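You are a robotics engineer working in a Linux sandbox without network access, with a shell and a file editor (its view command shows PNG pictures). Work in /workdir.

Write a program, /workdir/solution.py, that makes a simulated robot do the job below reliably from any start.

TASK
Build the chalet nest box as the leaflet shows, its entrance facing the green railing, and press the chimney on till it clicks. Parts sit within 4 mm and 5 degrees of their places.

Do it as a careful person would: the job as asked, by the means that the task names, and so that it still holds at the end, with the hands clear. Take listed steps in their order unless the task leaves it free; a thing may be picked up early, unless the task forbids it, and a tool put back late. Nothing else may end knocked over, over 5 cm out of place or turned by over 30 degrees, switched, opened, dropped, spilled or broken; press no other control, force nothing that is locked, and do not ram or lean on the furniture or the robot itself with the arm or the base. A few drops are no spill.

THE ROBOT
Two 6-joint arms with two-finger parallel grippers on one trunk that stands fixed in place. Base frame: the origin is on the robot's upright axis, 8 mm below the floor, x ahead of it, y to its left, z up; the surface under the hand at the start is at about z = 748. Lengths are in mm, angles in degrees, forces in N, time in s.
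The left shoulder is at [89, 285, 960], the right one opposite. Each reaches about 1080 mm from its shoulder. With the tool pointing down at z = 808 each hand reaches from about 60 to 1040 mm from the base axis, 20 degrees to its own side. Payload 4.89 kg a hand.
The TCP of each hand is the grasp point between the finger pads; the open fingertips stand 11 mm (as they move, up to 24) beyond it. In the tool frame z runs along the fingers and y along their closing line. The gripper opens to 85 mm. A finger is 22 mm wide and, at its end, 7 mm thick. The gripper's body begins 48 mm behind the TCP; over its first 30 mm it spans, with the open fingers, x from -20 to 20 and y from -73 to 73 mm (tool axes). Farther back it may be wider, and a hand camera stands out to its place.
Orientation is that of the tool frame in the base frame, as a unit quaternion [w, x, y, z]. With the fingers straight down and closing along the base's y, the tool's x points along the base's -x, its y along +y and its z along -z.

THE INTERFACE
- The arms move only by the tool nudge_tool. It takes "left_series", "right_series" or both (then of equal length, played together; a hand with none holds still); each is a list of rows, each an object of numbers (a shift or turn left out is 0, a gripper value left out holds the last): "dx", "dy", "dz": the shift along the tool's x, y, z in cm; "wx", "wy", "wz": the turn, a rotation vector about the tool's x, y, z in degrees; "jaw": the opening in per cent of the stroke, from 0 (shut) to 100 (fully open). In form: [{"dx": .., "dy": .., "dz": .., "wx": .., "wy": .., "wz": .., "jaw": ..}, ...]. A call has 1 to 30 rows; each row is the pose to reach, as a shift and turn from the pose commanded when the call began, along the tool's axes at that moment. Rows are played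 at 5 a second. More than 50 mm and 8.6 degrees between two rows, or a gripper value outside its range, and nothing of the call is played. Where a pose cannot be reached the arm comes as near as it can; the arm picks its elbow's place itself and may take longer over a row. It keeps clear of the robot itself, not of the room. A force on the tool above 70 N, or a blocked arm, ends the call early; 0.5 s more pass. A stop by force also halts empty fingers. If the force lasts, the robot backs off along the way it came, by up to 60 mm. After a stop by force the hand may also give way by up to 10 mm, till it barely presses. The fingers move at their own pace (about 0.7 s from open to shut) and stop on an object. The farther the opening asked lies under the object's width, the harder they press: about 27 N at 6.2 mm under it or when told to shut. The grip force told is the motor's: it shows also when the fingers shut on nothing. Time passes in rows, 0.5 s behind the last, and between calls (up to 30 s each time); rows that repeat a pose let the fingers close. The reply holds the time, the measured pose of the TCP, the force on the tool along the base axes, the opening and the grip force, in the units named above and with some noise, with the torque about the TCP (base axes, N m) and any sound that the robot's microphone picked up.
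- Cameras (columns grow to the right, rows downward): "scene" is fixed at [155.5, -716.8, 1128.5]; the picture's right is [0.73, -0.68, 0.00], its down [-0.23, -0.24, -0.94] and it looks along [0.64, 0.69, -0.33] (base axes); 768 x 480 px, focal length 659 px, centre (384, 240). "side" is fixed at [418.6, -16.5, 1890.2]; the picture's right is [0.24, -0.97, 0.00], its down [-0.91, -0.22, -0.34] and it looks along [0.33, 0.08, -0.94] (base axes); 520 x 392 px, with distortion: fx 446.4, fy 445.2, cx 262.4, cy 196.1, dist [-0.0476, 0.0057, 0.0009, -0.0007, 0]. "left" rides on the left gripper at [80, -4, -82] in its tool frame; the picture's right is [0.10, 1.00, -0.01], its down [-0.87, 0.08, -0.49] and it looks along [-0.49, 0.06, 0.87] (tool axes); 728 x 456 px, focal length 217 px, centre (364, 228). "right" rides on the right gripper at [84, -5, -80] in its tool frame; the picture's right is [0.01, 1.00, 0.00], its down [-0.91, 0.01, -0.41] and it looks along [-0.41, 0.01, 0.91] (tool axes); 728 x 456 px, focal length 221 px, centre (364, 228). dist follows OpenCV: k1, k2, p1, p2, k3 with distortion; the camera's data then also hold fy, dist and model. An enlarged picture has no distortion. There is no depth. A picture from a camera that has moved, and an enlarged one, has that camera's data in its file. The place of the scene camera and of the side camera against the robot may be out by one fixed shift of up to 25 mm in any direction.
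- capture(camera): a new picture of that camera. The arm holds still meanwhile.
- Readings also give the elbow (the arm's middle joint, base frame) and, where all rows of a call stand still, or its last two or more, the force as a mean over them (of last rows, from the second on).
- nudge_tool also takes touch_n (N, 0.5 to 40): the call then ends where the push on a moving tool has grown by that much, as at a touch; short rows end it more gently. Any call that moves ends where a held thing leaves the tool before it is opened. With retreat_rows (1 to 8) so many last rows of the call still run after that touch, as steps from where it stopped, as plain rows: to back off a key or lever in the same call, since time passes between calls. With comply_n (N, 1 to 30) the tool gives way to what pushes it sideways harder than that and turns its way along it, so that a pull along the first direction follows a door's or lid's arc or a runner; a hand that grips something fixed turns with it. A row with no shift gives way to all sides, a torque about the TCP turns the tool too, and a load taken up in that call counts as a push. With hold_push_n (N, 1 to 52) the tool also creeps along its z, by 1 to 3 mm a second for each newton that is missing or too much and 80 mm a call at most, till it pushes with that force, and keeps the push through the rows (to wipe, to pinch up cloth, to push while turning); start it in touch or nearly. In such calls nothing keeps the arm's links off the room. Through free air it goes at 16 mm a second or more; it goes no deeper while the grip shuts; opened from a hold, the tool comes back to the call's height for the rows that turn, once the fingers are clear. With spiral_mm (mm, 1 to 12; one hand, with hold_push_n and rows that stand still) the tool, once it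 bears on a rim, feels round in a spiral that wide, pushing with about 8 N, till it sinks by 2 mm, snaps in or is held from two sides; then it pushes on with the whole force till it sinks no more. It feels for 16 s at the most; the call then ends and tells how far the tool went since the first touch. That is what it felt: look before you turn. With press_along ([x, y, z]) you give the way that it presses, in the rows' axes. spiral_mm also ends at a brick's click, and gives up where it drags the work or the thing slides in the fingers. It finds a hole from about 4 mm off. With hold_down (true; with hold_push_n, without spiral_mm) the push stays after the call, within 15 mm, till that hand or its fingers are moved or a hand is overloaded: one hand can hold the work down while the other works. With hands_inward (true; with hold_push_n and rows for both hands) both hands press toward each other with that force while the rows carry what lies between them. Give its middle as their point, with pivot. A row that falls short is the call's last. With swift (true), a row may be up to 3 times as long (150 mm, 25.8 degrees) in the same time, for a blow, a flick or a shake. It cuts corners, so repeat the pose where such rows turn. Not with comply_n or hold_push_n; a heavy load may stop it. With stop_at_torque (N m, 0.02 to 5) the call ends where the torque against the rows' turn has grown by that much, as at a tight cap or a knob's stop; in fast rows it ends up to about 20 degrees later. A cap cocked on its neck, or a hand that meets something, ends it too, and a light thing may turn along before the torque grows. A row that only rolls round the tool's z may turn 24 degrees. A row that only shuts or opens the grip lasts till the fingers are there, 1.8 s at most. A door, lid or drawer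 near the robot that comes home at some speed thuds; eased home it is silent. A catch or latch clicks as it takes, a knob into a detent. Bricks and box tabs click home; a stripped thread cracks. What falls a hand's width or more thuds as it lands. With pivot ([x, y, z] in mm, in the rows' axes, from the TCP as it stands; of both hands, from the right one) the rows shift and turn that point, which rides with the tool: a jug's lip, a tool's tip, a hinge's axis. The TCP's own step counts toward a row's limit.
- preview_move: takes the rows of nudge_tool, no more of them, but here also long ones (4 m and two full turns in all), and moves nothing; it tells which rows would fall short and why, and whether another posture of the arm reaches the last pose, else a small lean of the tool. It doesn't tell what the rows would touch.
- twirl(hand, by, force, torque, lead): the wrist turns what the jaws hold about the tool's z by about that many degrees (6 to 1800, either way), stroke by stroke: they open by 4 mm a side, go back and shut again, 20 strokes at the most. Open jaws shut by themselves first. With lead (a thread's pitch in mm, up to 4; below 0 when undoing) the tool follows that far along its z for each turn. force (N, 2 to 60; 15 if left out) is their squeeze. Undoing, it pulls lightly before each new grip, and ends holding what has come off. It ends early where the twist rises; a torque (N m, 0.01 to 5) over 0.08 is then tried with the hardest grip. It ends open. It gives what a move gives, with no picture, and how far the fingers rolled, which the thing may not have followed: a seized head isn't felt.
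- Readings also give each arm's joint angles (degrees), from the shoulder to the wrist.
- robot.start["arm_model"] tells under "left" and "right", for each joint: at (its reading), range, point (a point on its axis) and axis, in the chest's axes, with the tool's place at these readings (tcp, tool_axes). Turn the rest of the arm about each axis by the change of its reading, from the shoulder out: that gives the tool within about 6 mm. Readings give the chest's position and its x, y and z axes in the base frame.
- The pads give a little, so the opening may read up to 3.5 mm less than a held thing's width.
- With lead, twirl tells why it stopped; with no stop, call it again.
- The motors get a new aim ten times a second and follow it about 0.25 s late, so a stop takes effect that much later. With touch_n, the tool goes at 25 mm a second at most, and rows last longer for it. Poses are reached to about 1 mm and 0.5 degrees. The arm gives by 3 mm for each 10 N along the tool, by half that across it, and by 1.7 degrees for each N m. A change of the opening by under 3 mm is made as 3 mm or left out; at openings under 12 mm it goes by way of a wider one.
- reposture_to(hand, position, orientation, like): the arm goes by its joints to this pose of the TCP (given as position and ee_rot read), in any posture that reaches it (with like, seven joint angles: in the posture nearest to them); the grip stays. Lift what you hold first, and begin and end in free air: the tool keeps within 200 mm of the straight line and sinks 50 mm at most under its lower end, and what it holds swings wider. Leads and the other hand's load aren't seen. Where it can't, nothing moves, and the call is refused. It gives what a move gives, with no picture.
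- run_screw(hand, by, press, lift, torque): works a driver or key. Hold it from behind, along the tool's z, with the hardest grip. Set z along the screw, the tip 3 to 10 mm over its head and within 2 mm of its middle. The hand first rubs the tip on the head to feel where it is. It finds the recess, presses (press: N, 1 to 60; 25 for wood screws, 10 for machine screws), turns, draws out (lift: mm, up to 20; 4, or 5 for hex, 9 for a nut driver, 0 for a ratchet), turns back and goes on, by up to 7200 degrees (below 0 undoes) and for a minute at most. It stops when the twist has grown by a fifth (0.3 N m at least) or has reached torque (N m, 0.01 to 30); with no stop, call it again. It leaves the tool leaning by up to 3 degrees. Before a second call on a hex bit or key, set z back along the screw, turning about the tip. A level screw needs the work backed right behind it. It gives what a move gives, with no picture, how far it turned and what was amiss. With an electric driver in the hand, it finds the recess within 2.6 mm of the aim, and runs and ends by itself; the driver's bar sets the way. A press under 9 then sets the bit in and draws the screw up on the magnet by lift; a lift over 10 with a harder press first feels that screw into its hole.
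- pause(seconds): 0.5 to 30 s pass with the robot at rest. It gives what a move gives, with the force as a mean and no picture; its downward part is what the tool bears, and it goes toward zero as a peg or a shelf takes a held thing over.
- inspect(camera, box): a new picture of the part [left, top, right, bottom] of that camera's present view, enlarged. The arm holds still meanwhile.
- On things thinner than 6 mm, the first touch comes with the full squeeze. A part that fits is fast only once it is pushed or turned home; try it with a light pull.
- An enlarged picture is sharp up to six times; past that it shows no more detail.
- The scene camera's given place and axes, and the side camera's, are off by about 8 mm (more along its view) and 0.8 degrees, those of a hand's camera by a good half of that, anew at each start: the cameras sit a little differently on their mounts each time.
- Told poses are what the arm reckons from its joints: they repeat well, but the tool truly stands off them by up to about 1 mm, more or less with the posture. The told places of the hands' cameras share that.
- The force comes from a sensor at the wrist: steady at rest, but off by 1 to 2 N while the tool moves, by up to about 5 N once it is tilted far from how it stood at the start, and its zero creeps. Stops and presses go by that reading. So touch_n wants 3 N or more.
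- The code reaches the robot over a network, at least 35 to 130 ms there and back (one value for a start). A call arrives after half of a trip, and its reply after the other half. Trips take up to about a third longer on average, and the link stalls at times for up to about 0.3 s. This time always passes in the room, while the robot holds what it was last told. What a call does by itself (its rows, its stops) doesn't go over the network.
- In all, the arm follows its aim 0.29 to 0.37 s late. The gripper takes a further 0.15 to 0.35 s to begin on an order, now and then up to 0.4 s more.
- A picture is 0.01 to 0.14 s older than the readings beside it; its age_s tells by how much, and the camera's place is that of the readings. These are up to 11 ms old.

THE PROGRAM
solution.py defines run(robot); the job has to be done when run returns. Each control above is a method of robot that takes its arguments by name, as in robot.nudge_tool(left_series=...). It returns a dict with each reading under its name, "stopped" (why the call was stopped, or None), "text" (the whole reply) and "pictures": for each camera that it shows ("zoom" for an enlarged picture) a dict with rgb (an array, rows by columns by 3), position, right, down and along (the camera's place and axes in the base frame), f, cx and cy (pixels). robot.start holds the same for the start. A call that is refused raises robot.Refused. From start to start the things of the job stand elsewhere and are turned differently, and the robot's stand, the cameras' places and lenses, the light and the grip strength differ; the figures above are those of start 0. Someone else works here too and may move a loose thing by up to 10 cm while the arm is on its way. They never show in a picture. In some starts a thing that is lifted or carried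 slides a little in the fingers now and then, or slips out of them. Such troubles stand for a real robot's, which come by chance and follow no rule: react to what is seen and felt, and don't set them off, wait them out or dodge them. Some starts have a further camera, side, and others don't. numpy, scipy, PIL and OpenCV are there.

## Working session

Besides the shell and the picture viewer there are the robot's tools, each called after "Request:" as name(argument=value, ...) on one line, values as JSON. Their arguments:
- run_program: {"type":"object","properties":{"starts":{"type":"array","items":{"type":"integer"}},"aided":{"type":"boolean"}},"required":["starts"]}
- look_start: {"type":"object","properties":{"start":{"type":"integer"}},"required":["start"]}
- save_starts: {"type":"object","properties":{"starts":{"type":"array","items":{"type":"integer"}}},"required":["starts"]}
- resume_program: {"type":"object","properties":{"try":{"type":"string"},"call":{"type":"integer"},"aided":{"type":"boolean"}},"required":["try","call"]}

Start 0 reads:
t: 0.0
left_position: [666.8, 415.0, 1057.3]
left_ee_rot: [0.0, 0.0, 1.0, 0.0]
left_force: [0.0, 0.0, 0.0]
left_moment: [0.0, 0.0, 0.0]
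left_finger_gap: 85.2
left_grasp_force: 0.0
left_joint angles: [-12.3, 14.5, 0.0, 86.1, 100.6, 90.0, -12.3]
left_elbow: [165.0, 436.0, 1372.0]
right_position: [538.9, -154.2, 1003.0]
right_ee_rot: [0.0, 0.0, 1.0, 0.0]
right_force: [0.0, 0.0, 0.0]
right_moment: [0.0, 0.0, 0.0]
right_finger_gap: 85.2
right_grasp_force: 0.1
right_joint angles: [14.9, 8.6, 0.0, 101.6, 110.2, 90.0, 14.9]
right_elbow: [118.9, -396.9, 1380.0]
chest position: [-0.0, 0.2, 960.1]
chest axes: [[1.0, 0.0, 0.0], [0.0, 1.0, 0.0], [0.0, 0.0, 1.0]]
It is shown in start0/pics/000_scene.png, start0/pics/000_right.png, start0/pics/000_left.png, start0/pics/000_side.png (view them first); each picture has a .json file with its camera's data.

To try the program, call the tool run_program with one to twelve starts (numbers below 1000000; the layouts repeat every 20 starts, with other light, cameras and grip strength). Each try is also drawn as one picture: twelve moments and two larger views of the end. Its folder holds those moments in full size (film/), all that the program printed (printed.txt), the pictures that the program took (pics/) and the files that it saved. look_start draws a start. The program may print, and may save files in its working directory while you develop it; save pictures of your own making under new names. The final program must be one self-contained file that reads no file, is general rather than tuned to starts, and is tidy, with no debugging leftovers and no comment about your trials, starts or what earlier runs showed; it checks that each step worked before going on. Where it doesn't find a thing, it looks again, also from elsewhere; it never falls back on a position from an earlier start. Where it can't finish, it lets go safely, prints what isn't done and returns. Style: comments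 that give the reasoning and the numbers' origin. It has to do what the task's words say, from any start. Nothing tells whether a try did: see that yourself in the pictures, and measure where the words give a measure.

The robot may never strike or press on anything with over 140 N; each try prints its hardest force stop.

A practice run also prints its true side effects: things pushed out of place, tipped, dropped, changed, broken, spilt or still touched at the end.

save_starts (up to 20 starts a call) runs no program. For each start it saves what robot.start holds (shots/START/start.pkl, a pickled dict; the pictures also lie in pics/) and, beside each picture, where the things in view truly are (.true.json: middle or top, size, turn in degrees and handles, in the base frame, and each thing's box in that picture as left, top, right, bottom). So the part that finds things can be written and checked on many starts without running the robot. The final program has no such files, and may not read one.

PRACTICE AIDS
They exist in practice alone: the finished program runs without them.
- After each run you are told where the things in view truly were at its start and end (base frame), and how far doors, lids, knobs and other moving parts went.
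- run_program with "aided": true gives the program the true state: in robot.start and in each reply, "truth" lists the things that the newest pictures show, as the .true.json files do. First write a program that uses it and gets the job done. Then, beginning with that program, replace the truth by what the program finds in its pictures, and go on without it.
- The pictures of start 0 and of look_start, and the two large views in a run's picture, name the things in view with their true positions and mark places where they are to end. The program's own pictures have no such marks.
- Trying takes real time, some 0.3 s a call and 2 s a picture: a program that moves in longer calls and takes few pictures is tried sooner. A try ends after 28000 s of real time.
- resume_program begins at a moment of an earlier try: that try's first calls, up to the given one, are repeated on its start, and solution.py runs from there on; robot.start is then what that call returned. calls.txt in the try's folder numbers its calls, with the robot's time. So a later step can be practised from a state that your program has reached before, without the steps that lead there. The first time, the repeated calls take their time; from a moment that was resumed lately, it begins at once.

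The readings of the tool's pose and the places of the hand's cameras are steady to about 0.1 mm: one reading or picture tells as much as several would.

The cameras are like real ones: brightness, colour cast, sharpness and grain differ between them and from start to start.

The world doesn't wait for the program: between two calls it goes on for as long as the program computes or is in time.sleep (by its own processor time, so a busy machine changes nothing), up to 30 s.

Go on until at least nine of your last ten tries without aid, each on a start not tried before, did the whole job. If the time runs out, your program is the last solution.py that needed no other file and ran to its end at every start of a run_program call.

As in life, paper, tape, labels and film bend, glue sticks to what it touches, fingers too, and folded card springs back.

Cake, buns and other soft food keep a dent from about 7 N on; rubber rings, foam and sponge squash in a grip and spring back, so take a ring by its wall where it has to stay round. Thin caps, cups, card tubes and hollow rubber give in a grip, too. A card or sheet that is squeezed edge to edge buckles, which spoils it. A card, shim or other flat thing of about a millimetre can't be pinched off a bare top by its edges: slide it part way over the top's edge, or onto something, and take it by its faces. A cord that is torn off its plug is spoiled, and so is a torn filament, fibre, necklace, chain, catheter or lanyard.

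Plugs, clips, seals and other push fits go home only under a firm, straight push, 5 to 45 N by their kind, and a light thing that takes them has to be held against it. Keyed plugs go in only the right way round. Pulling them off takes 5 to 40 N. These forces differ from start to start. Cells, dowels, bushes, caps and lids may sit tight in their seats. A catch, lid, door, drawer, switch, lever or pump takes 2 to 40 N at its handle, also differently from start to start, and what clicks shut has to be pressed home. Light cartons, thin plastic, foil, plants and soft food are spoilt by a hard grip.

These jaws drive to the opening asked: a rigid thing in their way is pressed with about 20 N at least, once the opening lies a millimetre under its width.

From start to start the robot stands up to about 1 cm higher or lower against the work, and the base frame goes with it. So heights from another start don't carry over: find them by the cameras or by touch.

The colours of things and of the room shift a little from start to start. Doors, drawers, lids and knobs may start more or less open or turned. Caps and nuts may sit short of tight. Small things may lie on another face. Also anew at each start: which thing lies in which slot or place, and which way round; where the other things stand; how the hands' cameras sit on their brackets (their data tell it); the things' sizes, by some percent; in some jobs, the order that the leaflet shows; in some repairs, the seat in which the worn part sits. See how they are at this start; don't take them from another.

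```bash
cd /workdir; ls -laR . | head -50; for f in start0/pics/*.json; do echo $f; cat $f; echo; done; nproc; free -g; python3 -c "import cv2, scipy, numpy; print(cv2.__version__, scipy.__version__, numpy.__version__)"
```

```text
.:
total 16
drwxr-xr-x  4 agent agent 4096 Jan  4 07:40 .
drwxr-xr-x 22 root  root  4096 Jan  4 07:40 ..
drwxr-xr-x  2 agent agent 4096 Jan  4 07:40 pics
drwxr-xr-x  3 agent agent 4096 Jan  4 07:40 start0

./pics:
total 8
drwxr-xr-x 2 agent agent 4096 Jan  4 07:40 .
drwxr-xr-x 4 agent agent 4096 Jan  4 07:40 ..

./start0:
total 12
drwxr-xr-x 3 agent agent 4096 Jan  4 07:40 .
drwxr-xr-x 4 agent agent 4096 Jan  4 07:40 ..
drwxr-xr-x 2 agent agent 4096 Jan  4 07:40 pics

./start0/pics:
total 1848
drwxr-xr-x 2 agent agent   4096 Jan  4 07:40 .
drwxr-xr-x 3 agent agent   4096 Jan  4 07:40 ..
-rw-r--r-- 1 agent agent    193 Jan  1  1970 000_left.json
-rw-r--r-- 1 agent agent 548524 Jan  1  1970 000_left.png
-rw-r--r-- 1 agent agent    196 Jan  1  1970 000_right.json
-rw-r--r-- 1 agent agent 439730 Jan  1  1970 000_right.png
-rw-r--r-- 1 agent agent    197 Jan  1  1970 000_scene.json
-rw-r--r-- 1 agent agent 554772 Jan  1  1970 000_scene.png
-rw-r--r-- 1 agent agent    274 Jan  1  1970 000_side.json
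-rw-r--r-- 1 agent agent 317556 Jan  1  1970 000_side.png
start0/pics/000_left.json
{"position": [586.3, 411.2, 1142.0], "right": [-0.094, 0.9955, 0.0121], "down": [0.8688, 0.076, 0.4894], "along": [0.4862, 0.0566, -0.872], "f": 217.4, "cx": 364.0, "cy": 228.0, "age_s": 0.027}
start0/pics/000_right.json
{"position": [454.4, -159.3, 1083.6], "right": [-0.0094, 0.9999, 0.001], "down": [0.9094, 0.0082, 0.4158], "along": [0.4159, 0.0049, -0.9094], "f": 220.6, "cx": 364.0, "cy": 228.0, "age_s": 0.026}
start0/pics/000_scene.json
{"position": [155.5, -716.8, 1128.5], "right": [0.7348, -0.6782, 0.0], "down": [-0.2259, -0.2448, -0.9429], "along": [0.6395, 0.6929, -0.3331], "f": 659.4, "cx": 384.0, "cy": 240.0, "age_s": 0.055}
start0/pics/000_side.json
{"position": [418.6, -16.5, 1890.2], "right": [0.2355, -0.9719, 0.0], "down": [-0.9127, -0.2211, -0.3436], "along": [0.334, 0.0809, -0.9391], "f": 446.4, "cx": 262.4, "cy": 196.1, "fy": 445.2, "dist": [-0.0476, 0.0057, 0.0009, -0.0007, 0], "model": "radial", "age_s": 0.093}
2
               total        used        free      shared  buff/cache   available
Mem:               3           0           3           0           0           3
Swap:              0           0           0
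4.12.0 1.16.1 2.3.5
```

View /workdir/start0/pics/000_scene.png

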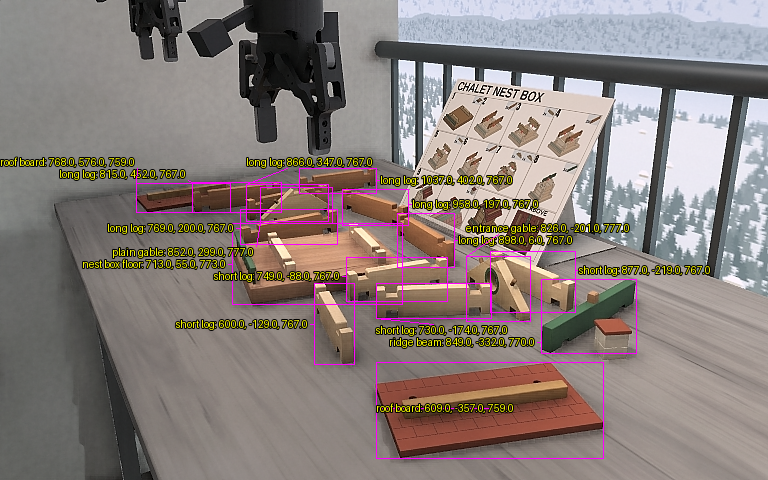

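View /workdir/start0/pics/000_right.png

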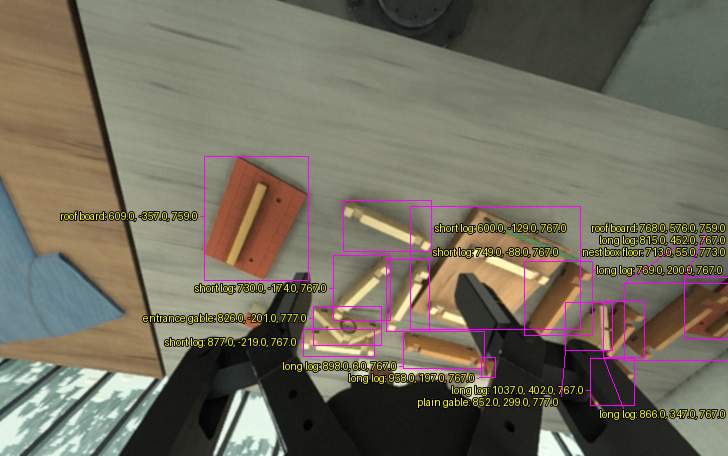

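View /workdir/start0/pics/000_left.png

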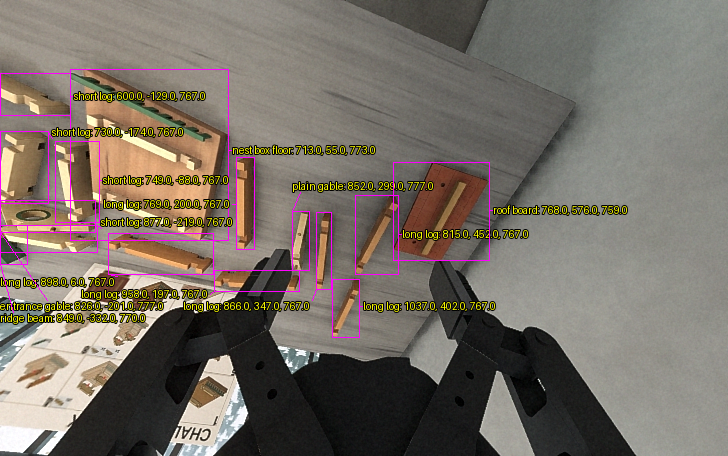

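View /workdir/start0/pics/000_side.png

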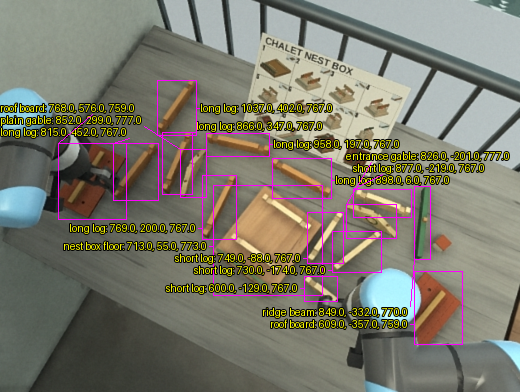

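Request:
save_starts(starts=[0,1,2,3,4,5,6,7,8,9,10,11,12,13,14,15,16,17,18,19])

```text
shots/0: start.pkl, pics/000_scene.true.json, pics/000_right.true.json, pics/000_left.true.json, pics/000_side.true.json
shots/1: start.pkl, pics/000_scene.true.json, pics/000_right.true.json, pics/000_left.true.json, pics/000_side.true.json
shots/2: start.pkl, pics/000_scene.true.json, pics/000_right.true.json, pics/000_left.true.json, pics/000_side.true.json
shots/3: start.pkl, pics/000_scene.true.json, pics/000_right.true.json, pics/000_left.true.json, pics/000_side.true.json
shots/4: start.pkl, pics/000_scene.true.json, pics/000_right.true.json, pics/000_left.true.json, pics/000_side.true.json
shots/5: start.pkl, pics/000_scene.true.json, pics/000_right.true.json, pics/000_left.true.json, pics/000_side.true.json
shots/6: start.pkl, pics/000_scene.true.json, pics/000_right.true.json, pics/000_left.true.json, pics/000_side.true.json
shots/7: start.pkl, pics/000_scene.true.json, pics/000_right.true.json, pics/000_left.true.json, pics/000_side.true.json
shots/8: start.pkl, pics/000_scene.true.json, pics/000_right.true.json, pics/000_left.true.json, pics/000_side.true.json
shots/9: start.pkl, pics/000_scene.true.json, pics/000_right.true.json, pics/000_left.true.json, pics/000_side.true.json
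shots/10: start.pkl, pics/000_scene.true.json, pics/000_right.true.json, pics/000_left.true.json, pics/000_side.true.json
shots/11: start.pkl, pics/000_scene.true.json, pics/000_right.true.json, pics/000_left.true.json, pics/000_side.true.json
shots/12: start.pkl, pics/000_scene.true.json, pics/000_right.true.json, pics/000_left.true.json, pics/000_side.true.json
shots/13: start.pkl, pics/000_scene.true.json, pics/000_right.true.json, pics/000_left.true.json, pics/000_side.true.json
shots/14: start.pkl, pics/000_scene.true.json, pics/000_right.true.json, pics/000_left.true.json, pics/000_side.true.json
shots/15: start.pkl, pics/000_scene.true.json, pics/000_right.true.json, pics/000_left.true.json, pics/000_side.true.json
shots/16: start.pkl, pics/000_scene.true.json, pics/000_right.true.json, pics/000_left.true.json, pics/000_side.true.json
shots/17: start.pkl, pics/000_scene.true.json, pics/000_right.true.json, pics/000_left.true.json, pics/000_side.true.json
shots/18: start.pkl, pics/000_scene.true.json, pics/000_right.true.json, pics/000_left.true.json, pics/000_side.true.json
shots/19: start.pkl, pics/000_scene.true.json, pics/000_right.true.json, pics/000_left.true.json, pics/000_side.true.json
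```

```bash
cd /workdir; ls -R shots | head -40; cat shots/0/pics/*scene.true.json; python3 -c "
import pickle
d=pickle.load(open('shots/0/start.pkl','rb'))
for k,v in d.items():
    if k!='pictures': print(k,v)
for k,v in d['pictures'].items(): print(k,{a:(b if a!='rgb' else b.shape) for a,b in v.items()})
"
```

```text
shots:
0
1
10
11
12
13
14
15
16
17
18
19
2
3
4
5
6
7
8
9

shots/0:
pics
start.pkl

shots/0/pics:
000_left.json
000_left.png
000_left.true.json
000_right.json
000_right.png
000_right.true.json
000_scene.json
000_scene.png
000_scene.true.json
000_side.json
000_side.png
000_side.true.json

{"time_s": 0.0, "things": [{"name": "nest box floor", "centre": [713.0, 55.0, 773.0], "size": [187.0, 226.0, 51.0], "yaw": -113.0, "tilt": 0, "foot_top_z": [748.0, 799.0], "box": [232, 223, 402, 304]}, {"name": "long log", "centre": [769.0, 200.0, 767.0], "size": [177.0, 14.0, 39.0], "yaw": -10.0, "tilt": 0, "foot_top_z": [748.0, 787.0], "box": [240, 209, 337, 244]}, {"name": "long log", "centre": [898.0, 6.0, 767.0], "size": [177.0, 14.0, 39.0], "yaw": -108.0, "tilt": 0, "foot_top_z": [748.0, 787.0], "box": [397, 213, 454, 267]}, {"name": "short log", "centre": [749.0, -88.0, 767.0], "size": [147.0, 14.0, 39.0], "yaw": -21.0, "tilt": 0, "foot_top_z": [748.0, 787.0], "box": [346, 257, 447, 301]}, {"name": "short log", "centre": [600.0, -129.0, 767.0], "size": [147.0, 14.0, 39.0], "yaw": -115.0, "tilt": 0, "foot_top_z": [748.0, 787.0], "box": [314, 283, 354, 364]}, {"name": "long log", "centre": [958.0, 197.0, 767.0], "size": [177.0, 14.0, 39.0], "yaw": -91.0, "tilt": 0, "foot_top_z": [748.0, 787.0], "box": [342, 189, 408, 225]}, {"name": "long log", "centre": [815.0, 452.0, 767.0], "size": [177.0, 14.0, 39.0], "yaw": 162.0, "tilt": 0, "foot_top_z": [748.0, 787.0], "box":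 [192, 182, 281, 212]}, {"name": "short log", "centre": [730.0, -174.0, 767.0], "size": [147.0, 14.0, 39.0], "yaw": -39.0, "tilt": 0, "foot_top_z": [748.0, 787.0], "box": [376, 283, 491, 318]}, {"name": "short log", "centre": [877.0, -219.0, 767.0], "size": [147.0, 14.0, 39.0], "yaw": -99.0, "tilt": 0, "foot_top_z": [748.0, 787.0], "box": [490, 251, 575, 312]}, {"name": "long log", "centre": [866.0, 347.0, 767.0], "size": [177.0, 14.0, 39.0], "yaw": -5.0, "tilt": 0, "foot_top_z": [748.0, 787.0], "box": [246, 184, 328, 221]}, {"name": "long log", "centre": [1037.0, 402.0, 767.0], "size": [177.0, 14.0, 39.0], "yaw": 165.0, "tilt": 0, "foot_top_z": [748.0, 787.0], "box": [299, 168, 376, 193]}, {"name": "entrance gable", "centre": [826.0, -201.0, 777.0], "size": [147.0, 14.0, 59.0], "yaw": -111.0, "tilt": 0, "foot_top_z": [748.0, 807.0], "box": [466, 256, 530, 321]}, {"name": "plain gable", "centre": [852.0, 299.0, 777.0], "size": [147.0, 14.0, 59.0], "yaw": -8.0, "tilt": 0, "foot_top_z": [748.0, 807.0], "box": [260, 187, 332, 223]}, {"name": "ridge beam", "centre": [849.0, -332.0, 770.0], "size": [196.0, 14.0, 44.0], "yaw": 0.0, "tilt": 0, "foot_top_z": [748.0, 792.0], "box": [541, 279, 636, 353]}, {"name": "roof board", "centre": [768.0, 576.0, 759.0], "size": [114.0, 196.0, 22.0], "yaw": 78.0, "tilt": 0, "foot_top_z": [748.0, 769.0], "box": [136, 183, 230, 212]}, {"name": "roof board", "centre": [609.0, -357.0, 759.0], "size": [114.0, 196.0, 22.0], "yaw": -121.0, "tilt": 0, "foot_top_z": [748.0, 769.0], "box": [376, 362, 603, 458]}]}stopped None
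text t: 0.0
left_position: [666.8, 415.0, 1057.3]
left_ee_rot: [0.0, 0.0, 1.0, 0.0]
left_force: [0.0, 0.0, 0.0]
left_moment: [0.0, 0.0, 0.0]
left_finger_gap: 85.2
left_grasp_force: 0.0
left_joint angles: [-12.3, 14.5, 0.0, 86.1, 100.6, 90.0, -12.3]
left_elbow: [165.0, 436.0, 1372.0]
right_position: [538.9, -154.2, 1003.0]
right_ee_rot: [0.0, 0.0, 1.0, 0.0]
right_force: [0.0, 0.0, 0.0]
right_moment: [0.0, 0.0, 0.0]
right_finger_gap: 85.2
right_grasp_force: 0.1
right_joint angles: [14.9, 8.6, 0.0, 101.6, 110.2, 90.0, 14.9]
right_elbow: [118.9, -396.9, 1380.0]
chest position: [-0.0, 0.2, 960.1]
chest axes: [[1.0, 0.0, 0.0], [0.0, 1.0, 0.0], [0.0, 0.0, 1.0]]
t 0.0
left_position [666.8, 415.0, 1057.3]
left_ee_rot [0.0, 0.0, 1.0, 0.0]
left_force [0.0, 0.0, 0.0]
left_moment [0.0, 0.0, 0.0]
left_finger_gap 85.2
left_grasp_force 0.0
left_joint angles [-12.3, 14.5, 0.0, 86.1, 100.6, 90.0, -12.3]
left_elbow [165.0, 436.0, 1372.0]
right_position [538.9, -154.2, 1003.0]
right_ee_rot [0.0, 0.0, 1.0, 0.0]
right_force [0.0, 0.0, 0.0]
right_moment [0.0, 0.0, 0.0]
right_finger_gap 85.2
right_grasp_force 0.1
right_joint angles [14.9, 8.6, 0.0, 101.6, 110.2, 90.0, 14.9]
right_elbow [118.9, -396.9, 1380.0]
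chest position [-0.0, 0.2, 960.1]
chest axes [[1.0, 0.0, 0.0], [0.0, 1.0, 0.0], [0.0, 0.0, 1.0]]
arm_model {'left': {'at': [-12.31, 14.48, 0.0, 86.11, 100.62, 89.99, -12.31], 'range': [[-170.0, 170.0], [-95.0, 112.0], [0.0, 0.0], [2.0, 164.0], [-66.0, 273.0], [-170.0, 170.0], [-175.0, 175.0]], 'point': [[60.0, 420.0, 0.0], [89.4, 285.2, 0.0], [89.4, 285.2, 0.0], [165.3, 435.8, 411.5], [541.8, 518.0, 339.5], [568.8, 393.9, 339.5], [666.6, 415.2, 239.6]], 'axis': [[0.0, 0.0, -1.0], [-0.2132, 0.977, 0.0], [0.0, 0.0, 0.0], [-0.2132, 0.977, 0.0], [0.2132, -0.977, 0.0], [0.977, 0.2132, 0.0006], [-0.0006, 0.0001, 1.0]], 'slides': [False, False, False, False, False, False, False], 'tcp': [666.7, 415.2, 97.5], 'tool_axes': [[-1.0, 0.0, -0.0006], [0.0, 1.0, -0.0001], [0.0006, -0.0001, -1.0]]}, 'right': {'at': [14.88, 8.56, 0.0, 101.63, 110.17, 90.01, 14.86], 'range': [[-170.0, 170.0], [-95.0, 112.0], [0.0, 0.0], [2.0, 164.0], [-66.0, 273.0], [-170.0, 170.0], [-175.0, 175.0]], 'point': [[60.0, -420.0, 0.0], [24.6, -286.6, 0.0], [24.6, -286.6, 0.0], [119.3, -397.0, 420.3], [474.9, -302.5, 285.0], [442.3, -179.8, 285.0], [538.9, -154.1, 185.0]], 'axis': [[0.0, 0.0, 1.0], [-0.2568, 0.9665, 0.0], [0.0, 0.0, 0.0], [-0.2568, 0.9665, 0.0], [0.2568, -0.9665, 0.0], [-0.9665, -0.2568, 0.0002], [-0.0002, -0.0003, -1.0]], 'slides': [False, False, False, False, False, False, False], 'tcp': [538.9, -154.1, 43.0], 'tool_axes': [[-1.0, -0.0004, 0.0002], [-0.0004, 1.0, -0.0003], [-0.0002, -0.0003, -1.0]]}}
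scene {'position': array([ 155.5, -716.8, 1128.5]), 'right': array([ 0.7348, -0.6782,  0.    ]), 'down': array([-0.2259, -0.2448, -0.9429]), 'along': array([ 0.6395,  0.6929, -0.3331]), 'f': 659.4, 'cx': 384.0, 'cy': 240.0, 'age_s': 0.055, 'rgb': (480, 768, 3)}
right {'position': array([ 454.4, -159.3, 1083.6]), 'right': array([-0.0094,  0.9999,  0.001 ]), 'down': array([0.9094, 0.0082, 0.4158]), 'along': array([ 0.4159,  0.0049, -0.9094]), 'f': 220.6, 'cx': 364.0, 'cy': 228.0, 'age_s': 0.026, 'rgb': (456, 728, 3)}
left {'position': array([ 586.3,  411.2, 1142. ]), 'right': array([-0.094 ,  0.9955,  0.0121]), 'down': array([0.8688, 0.076 , 0.4894]), 'along': array([ 0.4862,  0.0566, -0.872 ]), 'f': 217.4, 'cx': 364.0, 'cy': 228.0, 'age_s': 0.027, 'rgb': (456, 728, 3)}
side {'position': array([ 418.6,  -16.5, 1890.2]), 'right': array([ 0.2355, -0.9719,  0.    ]), 'down': array([-0.9127, -0.2211, -0.3436]), 'along': array([ 0.334 ,  0.0809, -0.9391]), 'f': 446.4, 'cx': 262.4, 'cy': 196.1, 'fy': 445.2, 'dist': array([-0.0476,  0.0057,  0.0009, -0.0007,  0.    ]), 'model': 'radial', 'age_s': 0.093, 'rgb': (392, 520, 3)}
```

```bash
cd /workdir; mkdir -p dev v; cat > dev/mont.py <<'E'
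import pickle,cv2,numpy as np
for cam in ['scene','side']:
  ims=[]
  for s in range(20):
    d=pickle.load(open(f'shots/{s}/start.pkl','rb'))
    if cam in d['pictures']:
        p=d['pictures'][cam]; im=p['rgb'][...,::-1].copy()
        print(s,cam,im.shape,p['position'],p['along'],p['f'],d['left_position'],d['right_position'])
        im=cv2.resize(im,(640,400)); cv2.putText(im,str(s),(5,25),0,1,(0,255,255),2); ims.append(im)
  while len(ims)%12: ims.append(ims[0]*0)
  for k in range(0,len(ims),12):
    cv2.imwrite(f'v/m_{cam}{k//12}.jpg',np.vstack([np.hstack(ims[k+3*i:k+3*i+3]) for i in range(4)]))
E
python3 dev/mont.py
cat > solution.py <<'E'
def run(robot):
    print([m for m in dir(robot) if not m.startswith('_')])
    r=robot.inspect(camera='scene',box=[400,70,630,260]); print(r['text']); print({k:(v if k!='rgb' else v.shape) for k,v in r['pictures']['zoom'].items()})
    r=robot.inspect(camera='scene',box=[430,85,530,180])
    r=robot.inspect(camera='scene',box=[500,100,610,210])
    r=robot.inspect(camera='scene',box=[410,165,570,260])
    r=robot.inspect(camera='scene',box=[220,200,420,320])
    r=robot.inspect(camera='scene',box=[450,240,660,370])
    r=robot.inspect(camera='scene',box=[300,240,500,370])
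    r=robot.inspect(camera='scene',box=[370,340,610,470])
    r=robot.inspect(camera='right',box=[190,140,330,290]); print({k:(v if k!='rgb' else v.shape) for k,v in r['pictures']['zoom'].items()})
    r=robot.inspect(camera='left',box=[50,60,250,250])
    r=robot.inspect(camera='side',box=[240,25,420,165])
    print(r.get('truth'))
E
```

```text
0 scene (480, 768, 3) [ 155.5 -716.8 1128.5] [ 0.6395  0.6929 -0.3331] 659.4 [666.8, 415.0, 1057.3] [538.9, -154.2, 1003.0]
1 scene (480, 768, 3) [ 138.6 -787.4 1285.4] [ 0.4356  0.7506 -0.4968] 541.5 [621.1, 286.0, 1085.9] [571.4, -288.1, 1080.6]
2 scene (480, 768, 3) [ 240.  -785.5 1120.5] [ 0.5152  0.7893 -0.334 ] 659.4 [523.8, 200.3, 1062.1] [580.1, -173.6, 1032.0]
3 scene (480, 768, 3) [  25.7 -945.8 1309.9] [ 0.5184  0.7719 -0.368 ] 659.4 [682.6, 383.7, 1045.1] [526.9, -190.9, 1034.6]
4 scene (480, 768, 3) [ 243.  -936.6 1064.9] [ 0.4222  0.8755 -0.2349] 641.4 [578.6, 270.2, 1034.8] [668.3, -259.0, 1059.5]
5 scene (480, 768, 3) [ 246.7 -853.  1149.5] [ 0.4663  0.817  -0.3393] 637.3 [565.0, 258.8, 1039.1] [529.2, -185.2, 990.9]
6 scene (480, 768, 3) [ -175.6 -1053.2  1494.7] [ 0.5992  0.6434 -0.4765] 659.4 [557.5, 58.2, 1074.7] [444.0, -401.6, 1099.2]
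7 scene (480, 768, 3) [-129.3 -973.7 1384.8] [ 0.5932  0.7017 -0.3947] 659.4 [588.9, 438.1, 1071.6] [599.1, -155.7, 1062.0]
8 scene (480, 768, 3) [  221.4 -1160.9  1300.2] [ 0.4052  0.8645 -0.2975] 659.4 [599.0, 447.5, 998.2] [551.3, -102.5, 1063.2]
9 scene (480, 768, 3) [ 384.8 -862.9 1148.6] [ 0.3335  0.8795 -0.3395] 620.7 [723.1, 351.6, 1004.3] [538.3, -157.0, 1034.6]
10 scene (480, 768, 3) [ 359.5 -921.2 1208.7] [ 0.4353  0.8172 -0.3778] 659.4 [532.3, 265.6, 990.9] [685.5, -326.4, 1039.3]
11 scene (480, 768, 3) [ 238.6 -719.1 1276.3] [ 0.479   0.7166 -0.5071] 544.6 [584.9, 317.1, 1014.0] [680.4, -221.7, 1017.8]
12 scene (480, 768, 3) [ 334.7 -934.9 1121.4] [ 0.428   0.8582 -0.2834] 659.4 [673.7, 443.0, 1055.1] [655.5, -187.6, 987.6]
13 scene (480, 768, 3) [ 260.6 -882.7 1236. ] [ 0.3664  0.8358 -0.4089] 659.4 [624.0, 319.5, 1012.4] [621.1, -222.9, 1032.1]
14 scene (480, 768, 3) [ 226.2 -844.2 1158.6] [ 0.4881  0.796  -0.358 ] 599.2 [563.0, 253.9, 1057.1] [646.4, -309.3, 1016.0]
15 scene (480, 768, 3) [-140.1 -893.2 1174.9] [ 0.6563  0.7055 -0.2676] 659.4 [585.9, 292.1, 1043.9] [539.2, -153.4, 1063.6]
16 scene (480, 768, 3) [ 272.5 -931.  1250.6] [ 0.5245  0.7525 -0.3983] 659.4 [539.3, 151.1, 1066.2] [720.7, -297.5, 1002.6]
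17 scene (480, 768, 3) [ 435.6 -872.2 1305.2] [ 0.2684  0.8011 -0.535 ] 557.6 [582.7, 253.5, 1064.7] [589.4, -223.6, 1024.4]
18 scene (480, 768, 3) [ 296.8 -782.3 1296.2] [ 0.3389  0.792  -0.5078] 575.8 [676.8, 363.6, 1050.5] [732.0, -342.9, 980.3]
19 scene (480, 768, 3) [ 351.6 -966.9 1151.3] [ 0.4341  0.8169 -0.3797] 616.0 [559.2, 35.0, 1060.1] [463.4, -506.4, 1059.7]
0 side (392, 520, 3) [ 418.6  -16.5 1890.2] [ 0.334   0.0809 -0.9391] 446.4 [666.8, 415.0, 1057.3] [538.9, -154.2, 1003.0]
1 side (392, 520, 3) [ 251.    84.4 1894.2] [ 0.2567 -0.0112 -0.9664] 417.4 [621.1, 286.0, 1085.9] [571.4, -288.1, 1080.6]
2 side (392, 520, 3) [ 441.2  548.8 2183.7] [ 0.221  -0.2928 -0.9303] 515.2 [523.8, 200.3, 1062.1] [580.1, -173.6, 1032.0]
3 side (392, 520, 3) [ 504.1 -109.6 1884.5] [ 0.1537  0.2131 -0.9649] 441.2 [682.6, 383.7, 1045.1] [526.9, -190.9, 1034.6]
4 side (392, 520, 3) [ 254.8 -104.  1878.3] [ 0.2522  0.085  -0.9639] 408.6 [578.6, 270.2, 1034.8] [668.3, -259.0, 1059.5]
5 side (392, 520, 3) [ 510.6  486.5 1889.3] [ 0.1542 -0.2759 -0.9487] 376.4 [565.0, 258.8, 1039.1] [529.2, -185.2, 990.9]
6 side (392, 520, 3) [ 233.9 -141.4 1920.8] [ 0.3179  0.0545 -0.9466] 462.6 [557.5, 58.2, 1074.7] [444.0, -401.6, 1099.2]
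7 side (392, 520, 3) [ 350.5   57.9 1935.2] [ 0.2079  0.0105 -0.9781] 433.9 [588.9, 438.1, 1071.6] [599.1, -155.7, 1062.0]
8 side (392, 520, 3) [ 387.  -107.8 1933.3] [ 0.2805  0.1776 -0.9433] 441.4 [599.0, 447.5, 998.2] [551.3, -102.5, 1063.2]
9 side (392, 520, 3) [ 476.4   44.8 1943.4] [ 0.1586 -0.019  -0.9872] 475.6 [723.1, 351.6, 1004.3] [538.3, -157.0, 1034.6]
10 side (392, 520, 3) [ 463.1  343.5 1959.1] [ 0.1635 -0.2022 -0.9656] 350.0 [532.3, 265.6, 990.9] [685.5, -326.4, 1039.3]
11 side (392, 520, 3) [ 929.7  -12.8 1917.6] [-0.1843  0.0269 -0.9825] 398.8 [584.9, 317.1, 1014.0] [680.4, -221.7, 1017.8]
12 side (392, 520, 3) [ 340.4   13.6 1935.5] [ 0.2729  0.0521 -0.9606] 419.4 [673.7, 443.0, 1055.1] [655.5, -187.6, 987.6]
13 side (392, 520, 3) [ 272.6  115.  1953.8] [ 0.2341 -0.0354 -0.9716] 507.8 [624.0, 319.5, 1012.4] [621.1, -222.9, 1032.1]
14 side (392, 520, 3) [ 805.1  132.1 1917.6] [-0.0385 -0.1114 -0.993 ] 358.9 [563.0, 253.9, 1057.1] [646.4, -309.3, 1016.0]
15 side (392, 520, 3) [ 906.7   78.9 1929.3] [-0.1726  0.0413 -0.9841] 439.6 [585.9, 292.1, 1043.9] [539.2, -153.4, 1063.6]
16 side (392, 520, 3) [ 294.8  307.2 2224. ] [ 0.3197 -0.185  -0.9293] 515.2 [539.3, 151.1, 1066.2] [720.7, -297.5, 1002.6]
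17 side (392, 520, 3) [ 452.6 -142.3 1897.6] [ 0.2243  0.165  -0.9605] 430.1 [582.7, 253.5, 1064.7] [589.4, -223.6, 1024.4]
18 side (392, 520, 3) [ 625.3   23.7 1913. ] [-0.0384  0.0053 -0.9992] 420.3 [676.8, 363.6, 1050.5] [732.0, -342.9, 980.3]
19 side (392, 520, 3) [ 847.1 -223.1 1928.8] [-0.127  -0.0116 -0.9918] 331.3 [559.2, 35.0, 1060.1] [463.4, -506.4, 1059.7]
```

Request:
run_program(starts=[0], aided=true)

```text
start 0: the program ran to its end; ended at 1 s after 11 calls; force stops 0; side effects: none; picture: runs/002_start0/film.png
truly, at the start (base frame, mm): nest box floor middle [713.0, 55.0, 773.0], turned -113.0 degrees; long log middle [769.0, 200.0, 767.0], turned -10.0 degrees; long log middle [898.0, 6.0, 767.0], turned -108.0 degrees; short log middle [749.0, -88.0, 767.0], turned -21.0 degrees; short log middle [600.0, -129.0, 767.0], turned -115.0 degrees; long log middle [958.0, 197.0, 767.0], turned -91.0 degrees; long log middle [815.0, 452.0, 767.0], turned 162.0 degrees; short log middle [730.0, -174.0, 767.0], turned -39.0 degrees; short log middle [877.0, -219.0, 767.0], turned -99.0 degrees; long log middle [866.0, 347.0, 767.0], turned -5.0 degrees; long log middle [1037.0, 402.0, 767.0], turned 165.0 degrees; entrance gable middle [826.0, -201.0, 777.0], turned -111.0 degrees; plain gable middle [852.0, 299.0, 777.0], turned -8.0 degrees; ridge beam middle [849.0, -332.0, 770.0], turned 0.0 degrees; roof board middle [768.0, 576.0, 759.0], turned 78.0 degrees; roof board middle [609.0, -357.0, 759.0], turned -121.0 degrees
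truly, at the end (base frame, mm): nest box floor middle [713.0, 55.0, 773.0], turned -113.0 degrees; long log middle [769.0, 200.0, 767.0], turned -10.0 degrees; long log middle [898.0, 6.0, 767.0], turned -108.0 degrees; short log middle [749.0, -88.0, 767.0], turned -21.0 degrees; short log middle [600.0, -129.0, 767.0], turned -115.0 degrees; long log middle [958.0, 197.0, 767.0], turned -91.0 degrees; long log middle [815.0, 452.0, 767.0], turned 162.0 degrees; short log middle [730.0, -174.0, 767.0], turned -39.0 degrees; short log middle [877.0, -219.0, 767.0], turned -99.0 degrees; long log middle [866.0, 347.0, 767.0], turned -5.0 degrees; long log middle [1037.0, 402.0, 767.0], turned 165.0 degrees; entrance gable middle [826.0, -201.0, 777.0], turned -111.0 degrees; plain gable middle [852.0, 299.0, 777.0], turned -8.0 degrees; ridge beam middle [849.0, -332.0, 770.0], turned 0.0 degrees; roof board middle [768.0, 576.0, 759.0], turned 78.0 degrees; roof board middle [609.0, -357.0, 759.0], turned -121.0 degrees
': array([ 454.4, -159.3, 1083.6]), 'right': array([-0.0094,  0.9999,  0.001 ]), 'down': array([0.9094, 0.0082, 0.4158]), 'along': array([ 0.4159,  0.0048, -0.9094]), 'f': 670.7, 'cx': 680.2, 'cy': 267.5, 'age_s': 0.018, 'rgb': (456, 728, 3)}
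[{'name': 'nest box floor', 'centre': [713.0, 55.0, 773.0], 'size': [187.0, 226.0, 51.0], 'yaw': -113.0, 'tilt': 0, 'foot_top_z': [748.0, 799.0]}, {'name': 'long log', 'centre': [769.0, 200.0, 767.0], 'size': [177.0, 14.0, 39.0], 'yaw': -10.0, 'tilt': 0, 'foot_top_z': [748.0, 787.0]}, {'name': 'long log', 'centre': [898.0, 6.0, 767.0], 'size': [177.0, 14.0, 39.0], 'yaw': -108.0, 'tilt': 0, 'foot_top_z': [748.0, 787.0]}, {'name': 'short log', 'centre': [749.0, -88.0, 767.0], 'size': [147.0, 14.0, 39.0], 'yaw': -21.0, 'tilt': 0, 'foot_top_z': [748.0, 787.0]}, {'name': 'short log', 'centre': [600.0, -129.0, 767.0], 'size': [147.0, 14.0, 39.0], 'yaw': -115.0, 'tilt': 0, 'foot_top_z': [748.0, 787.0]}, {'name': 'long log', 'centre': [958.0, 197.0, 767.0], 'size': [177.0, 14.0, 39.0], 'yaw': -91.0, 'tilt': 0, 'foot_top_z': [748.0, 787.0]}, {'name': 'long log', 'centre': [815.0, 452.0, 767.0], 'size': [177.0, 14.0, 39.0], 'yaw': 162.0, 'tilt': 0, 'foot_top_z': [748.0, 787.0]}, {'name': 'short log', 'centre': [730.0, -174.0, 767.0], 'size': [147.0, 14.0, 39.0], 'yaw': -39.0, 'tilt': 0, 'foot_top_z': [748.0, 787.0]}, {'name': 'short log', 'centre': [877.0, -219.0, 767.0], 'size': [147.0, 14.0, 39.0], 'yaw': -99.0, 'tilt': 0, 'foot_top_z': [748.0, 787.0]}, {'name': 'long log', 'centre': [866.0, 347.0, 767.0], 'size': [177.0, 14.0, 39.0], 'yaw': -5.0, 'tilt': 0, 'foot_top_z': [748.0, 787.0]}, {'name': 'long log', 'centre': [1037.0, 402.0, 767.0], 'size': [177.0, 14.0, 39.0], 'yaw': 165.0, 'tilt': 0, 'foot_top_z': [748.0, 787.0]}, {'name': 'entrance gable', 'centre': [826.0, -201.0, 777.0], 'size': [147.0, 14.0, 59.0], 'yaw': -111.0, 'tilt': 0, 'foot_top_z': [748.0, 807.0]}, {'name': 'plain gable', 'centre': [852.0, 299.0, 777.0], 'size': [147.0, 14.0, 59.0], 'yaw': -8.0, 'tilt': 0,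 'foot_top_z': [748.0, 807.0]}, {'name': 'ridge beam', 'centre': [849.0, -332.0, 770.0], 'size': [196.0, 14.0, 44.0], 'yaw': 0.0, 'tilt': 0, 'foot_top_z': [748.0, 792.0]}, {'name': 'roof board', 'centre': [768.0, 576.0, 759.0], 'size': [114.0, 196.0, 22.0], 'yaw': 78.0, 'tilt': 0, 'foot_top_z': [748.0, 769.0]}, {'name': 'roof board', 'centre': [609.0, -357.0, 759.0], 'size': [114.0, 196.0, 22.0], 'yaw': -121.0, 'tilt': 0, 'foot_top_z': [748.0, 769.0]}]
```

```bash
cd /workdir; ls -R runs | head -70; cat runs/002_start0/printed.txt | cut -c1-600; cat runs/002_start0/calls.txt
```

```text
runs:
002_start0

runs/002_start0:
calls.txt
film
film.png
pics
printed.txt
solution.py

runs/002_start0/film:
00_0s.png
01_0s.png
02_0s.png
03_0s.png
04_0s.png
05_0s.png
06_1s.png
07_1s.png
08_1s.png
09_1s.png
10_1s.png
11_1s.png

runs/002_start0/pics:
000_left.json
000_left.png
000_right.json
000_right.png
000_scene.json
000_scene.png
000_side.json
000_side.png
001_zoom.json
001_zoom.png
002_zoom.json
002_zoom.png
003_zoom.json
003_zoom.png
004_zoom.json
004_zoom.png
005_zoom.json
005_zoom.png
006_zoom.json
006_zoom.png
007_zoom.json
007_zoom.png
008_zoom.json
008_zoom.png
009_zoom.json
009_zoom.png
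010_zoom.json
010_zoom.png
011_zoom.json
011_zoom.png
['Refused', 'start']
2.53 times; it has an f, cx and cy of its own
{'position': array([ 155.5, -716.8, 1128.5]), 'right': array([ 0.7348, -0.6782,  0.    ]), 'down': array([-0.2259, -0.2448, -0.9429]), 'along': array([ 0.6395,  0.6929, -0.3331]), 'f': 1665.8, 'cx': 53.1, 'cy': 429.5, 'age_s': 0.069, 'rgb': (480, 768, 3)}
{'position': array([ 454.4, -159.3, 1083.6]), 'right': array([-0.0094,  0.9999,  0.001 ]), 'down': array([0.9094, 0.0082, 0.4158]), 'along': array([ 0.4159,  0.0048, -0.9094]), 'f': 670.7, 'cx': 680.2, 'cy': 267.5, 'age_s': 0.018, 'rgb': (456, 728, 3)}
[{'name': 'nest box floor', 'centre': [713.0, 55.0, 773.0], 'size': [187.0, 226.0, 51.0], 'yaw': -113.0, 'tilt': 0, 'foot_top_z': [748.0, 799.0]}, {'name': 'long log', 'centre': [769.0, 200.0, 767.0], 'size': [177.0, 14.0, 39.0], 'yaw': -10.0, 'tilt': 0, 'foot_top_z': [748.0, 787.0]}, {'name': 'long log', 'centre': [898.0, 6.0, 767.0], 'size': [177.0, 14.0, 39.0], 'yaw': -108.0, 'tilt': 0, 'foot_top_z': [748.0, 787.0]}, {'name': 'short log', 'centre': [749.0, -88.0, 767.0], 'size': [147.0, 14.0, 39.0], 'yaw': -21.0, 'tilt': 0, 'foot_top_z': [748.0, 787.0]}, {'name': 'short log', 'centre': [600
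1 0.1 s inspect
2 0.2 s inspect
3 0.3 s inspect
4 0.4 s inspect
5 0.5 s inspect
6 0.6 s inspect
7 0.7 s inspect
8 0.8 s inspect
9 1.0 s inspect
10 1.1 s inspect
11 1.2 s inspect
```

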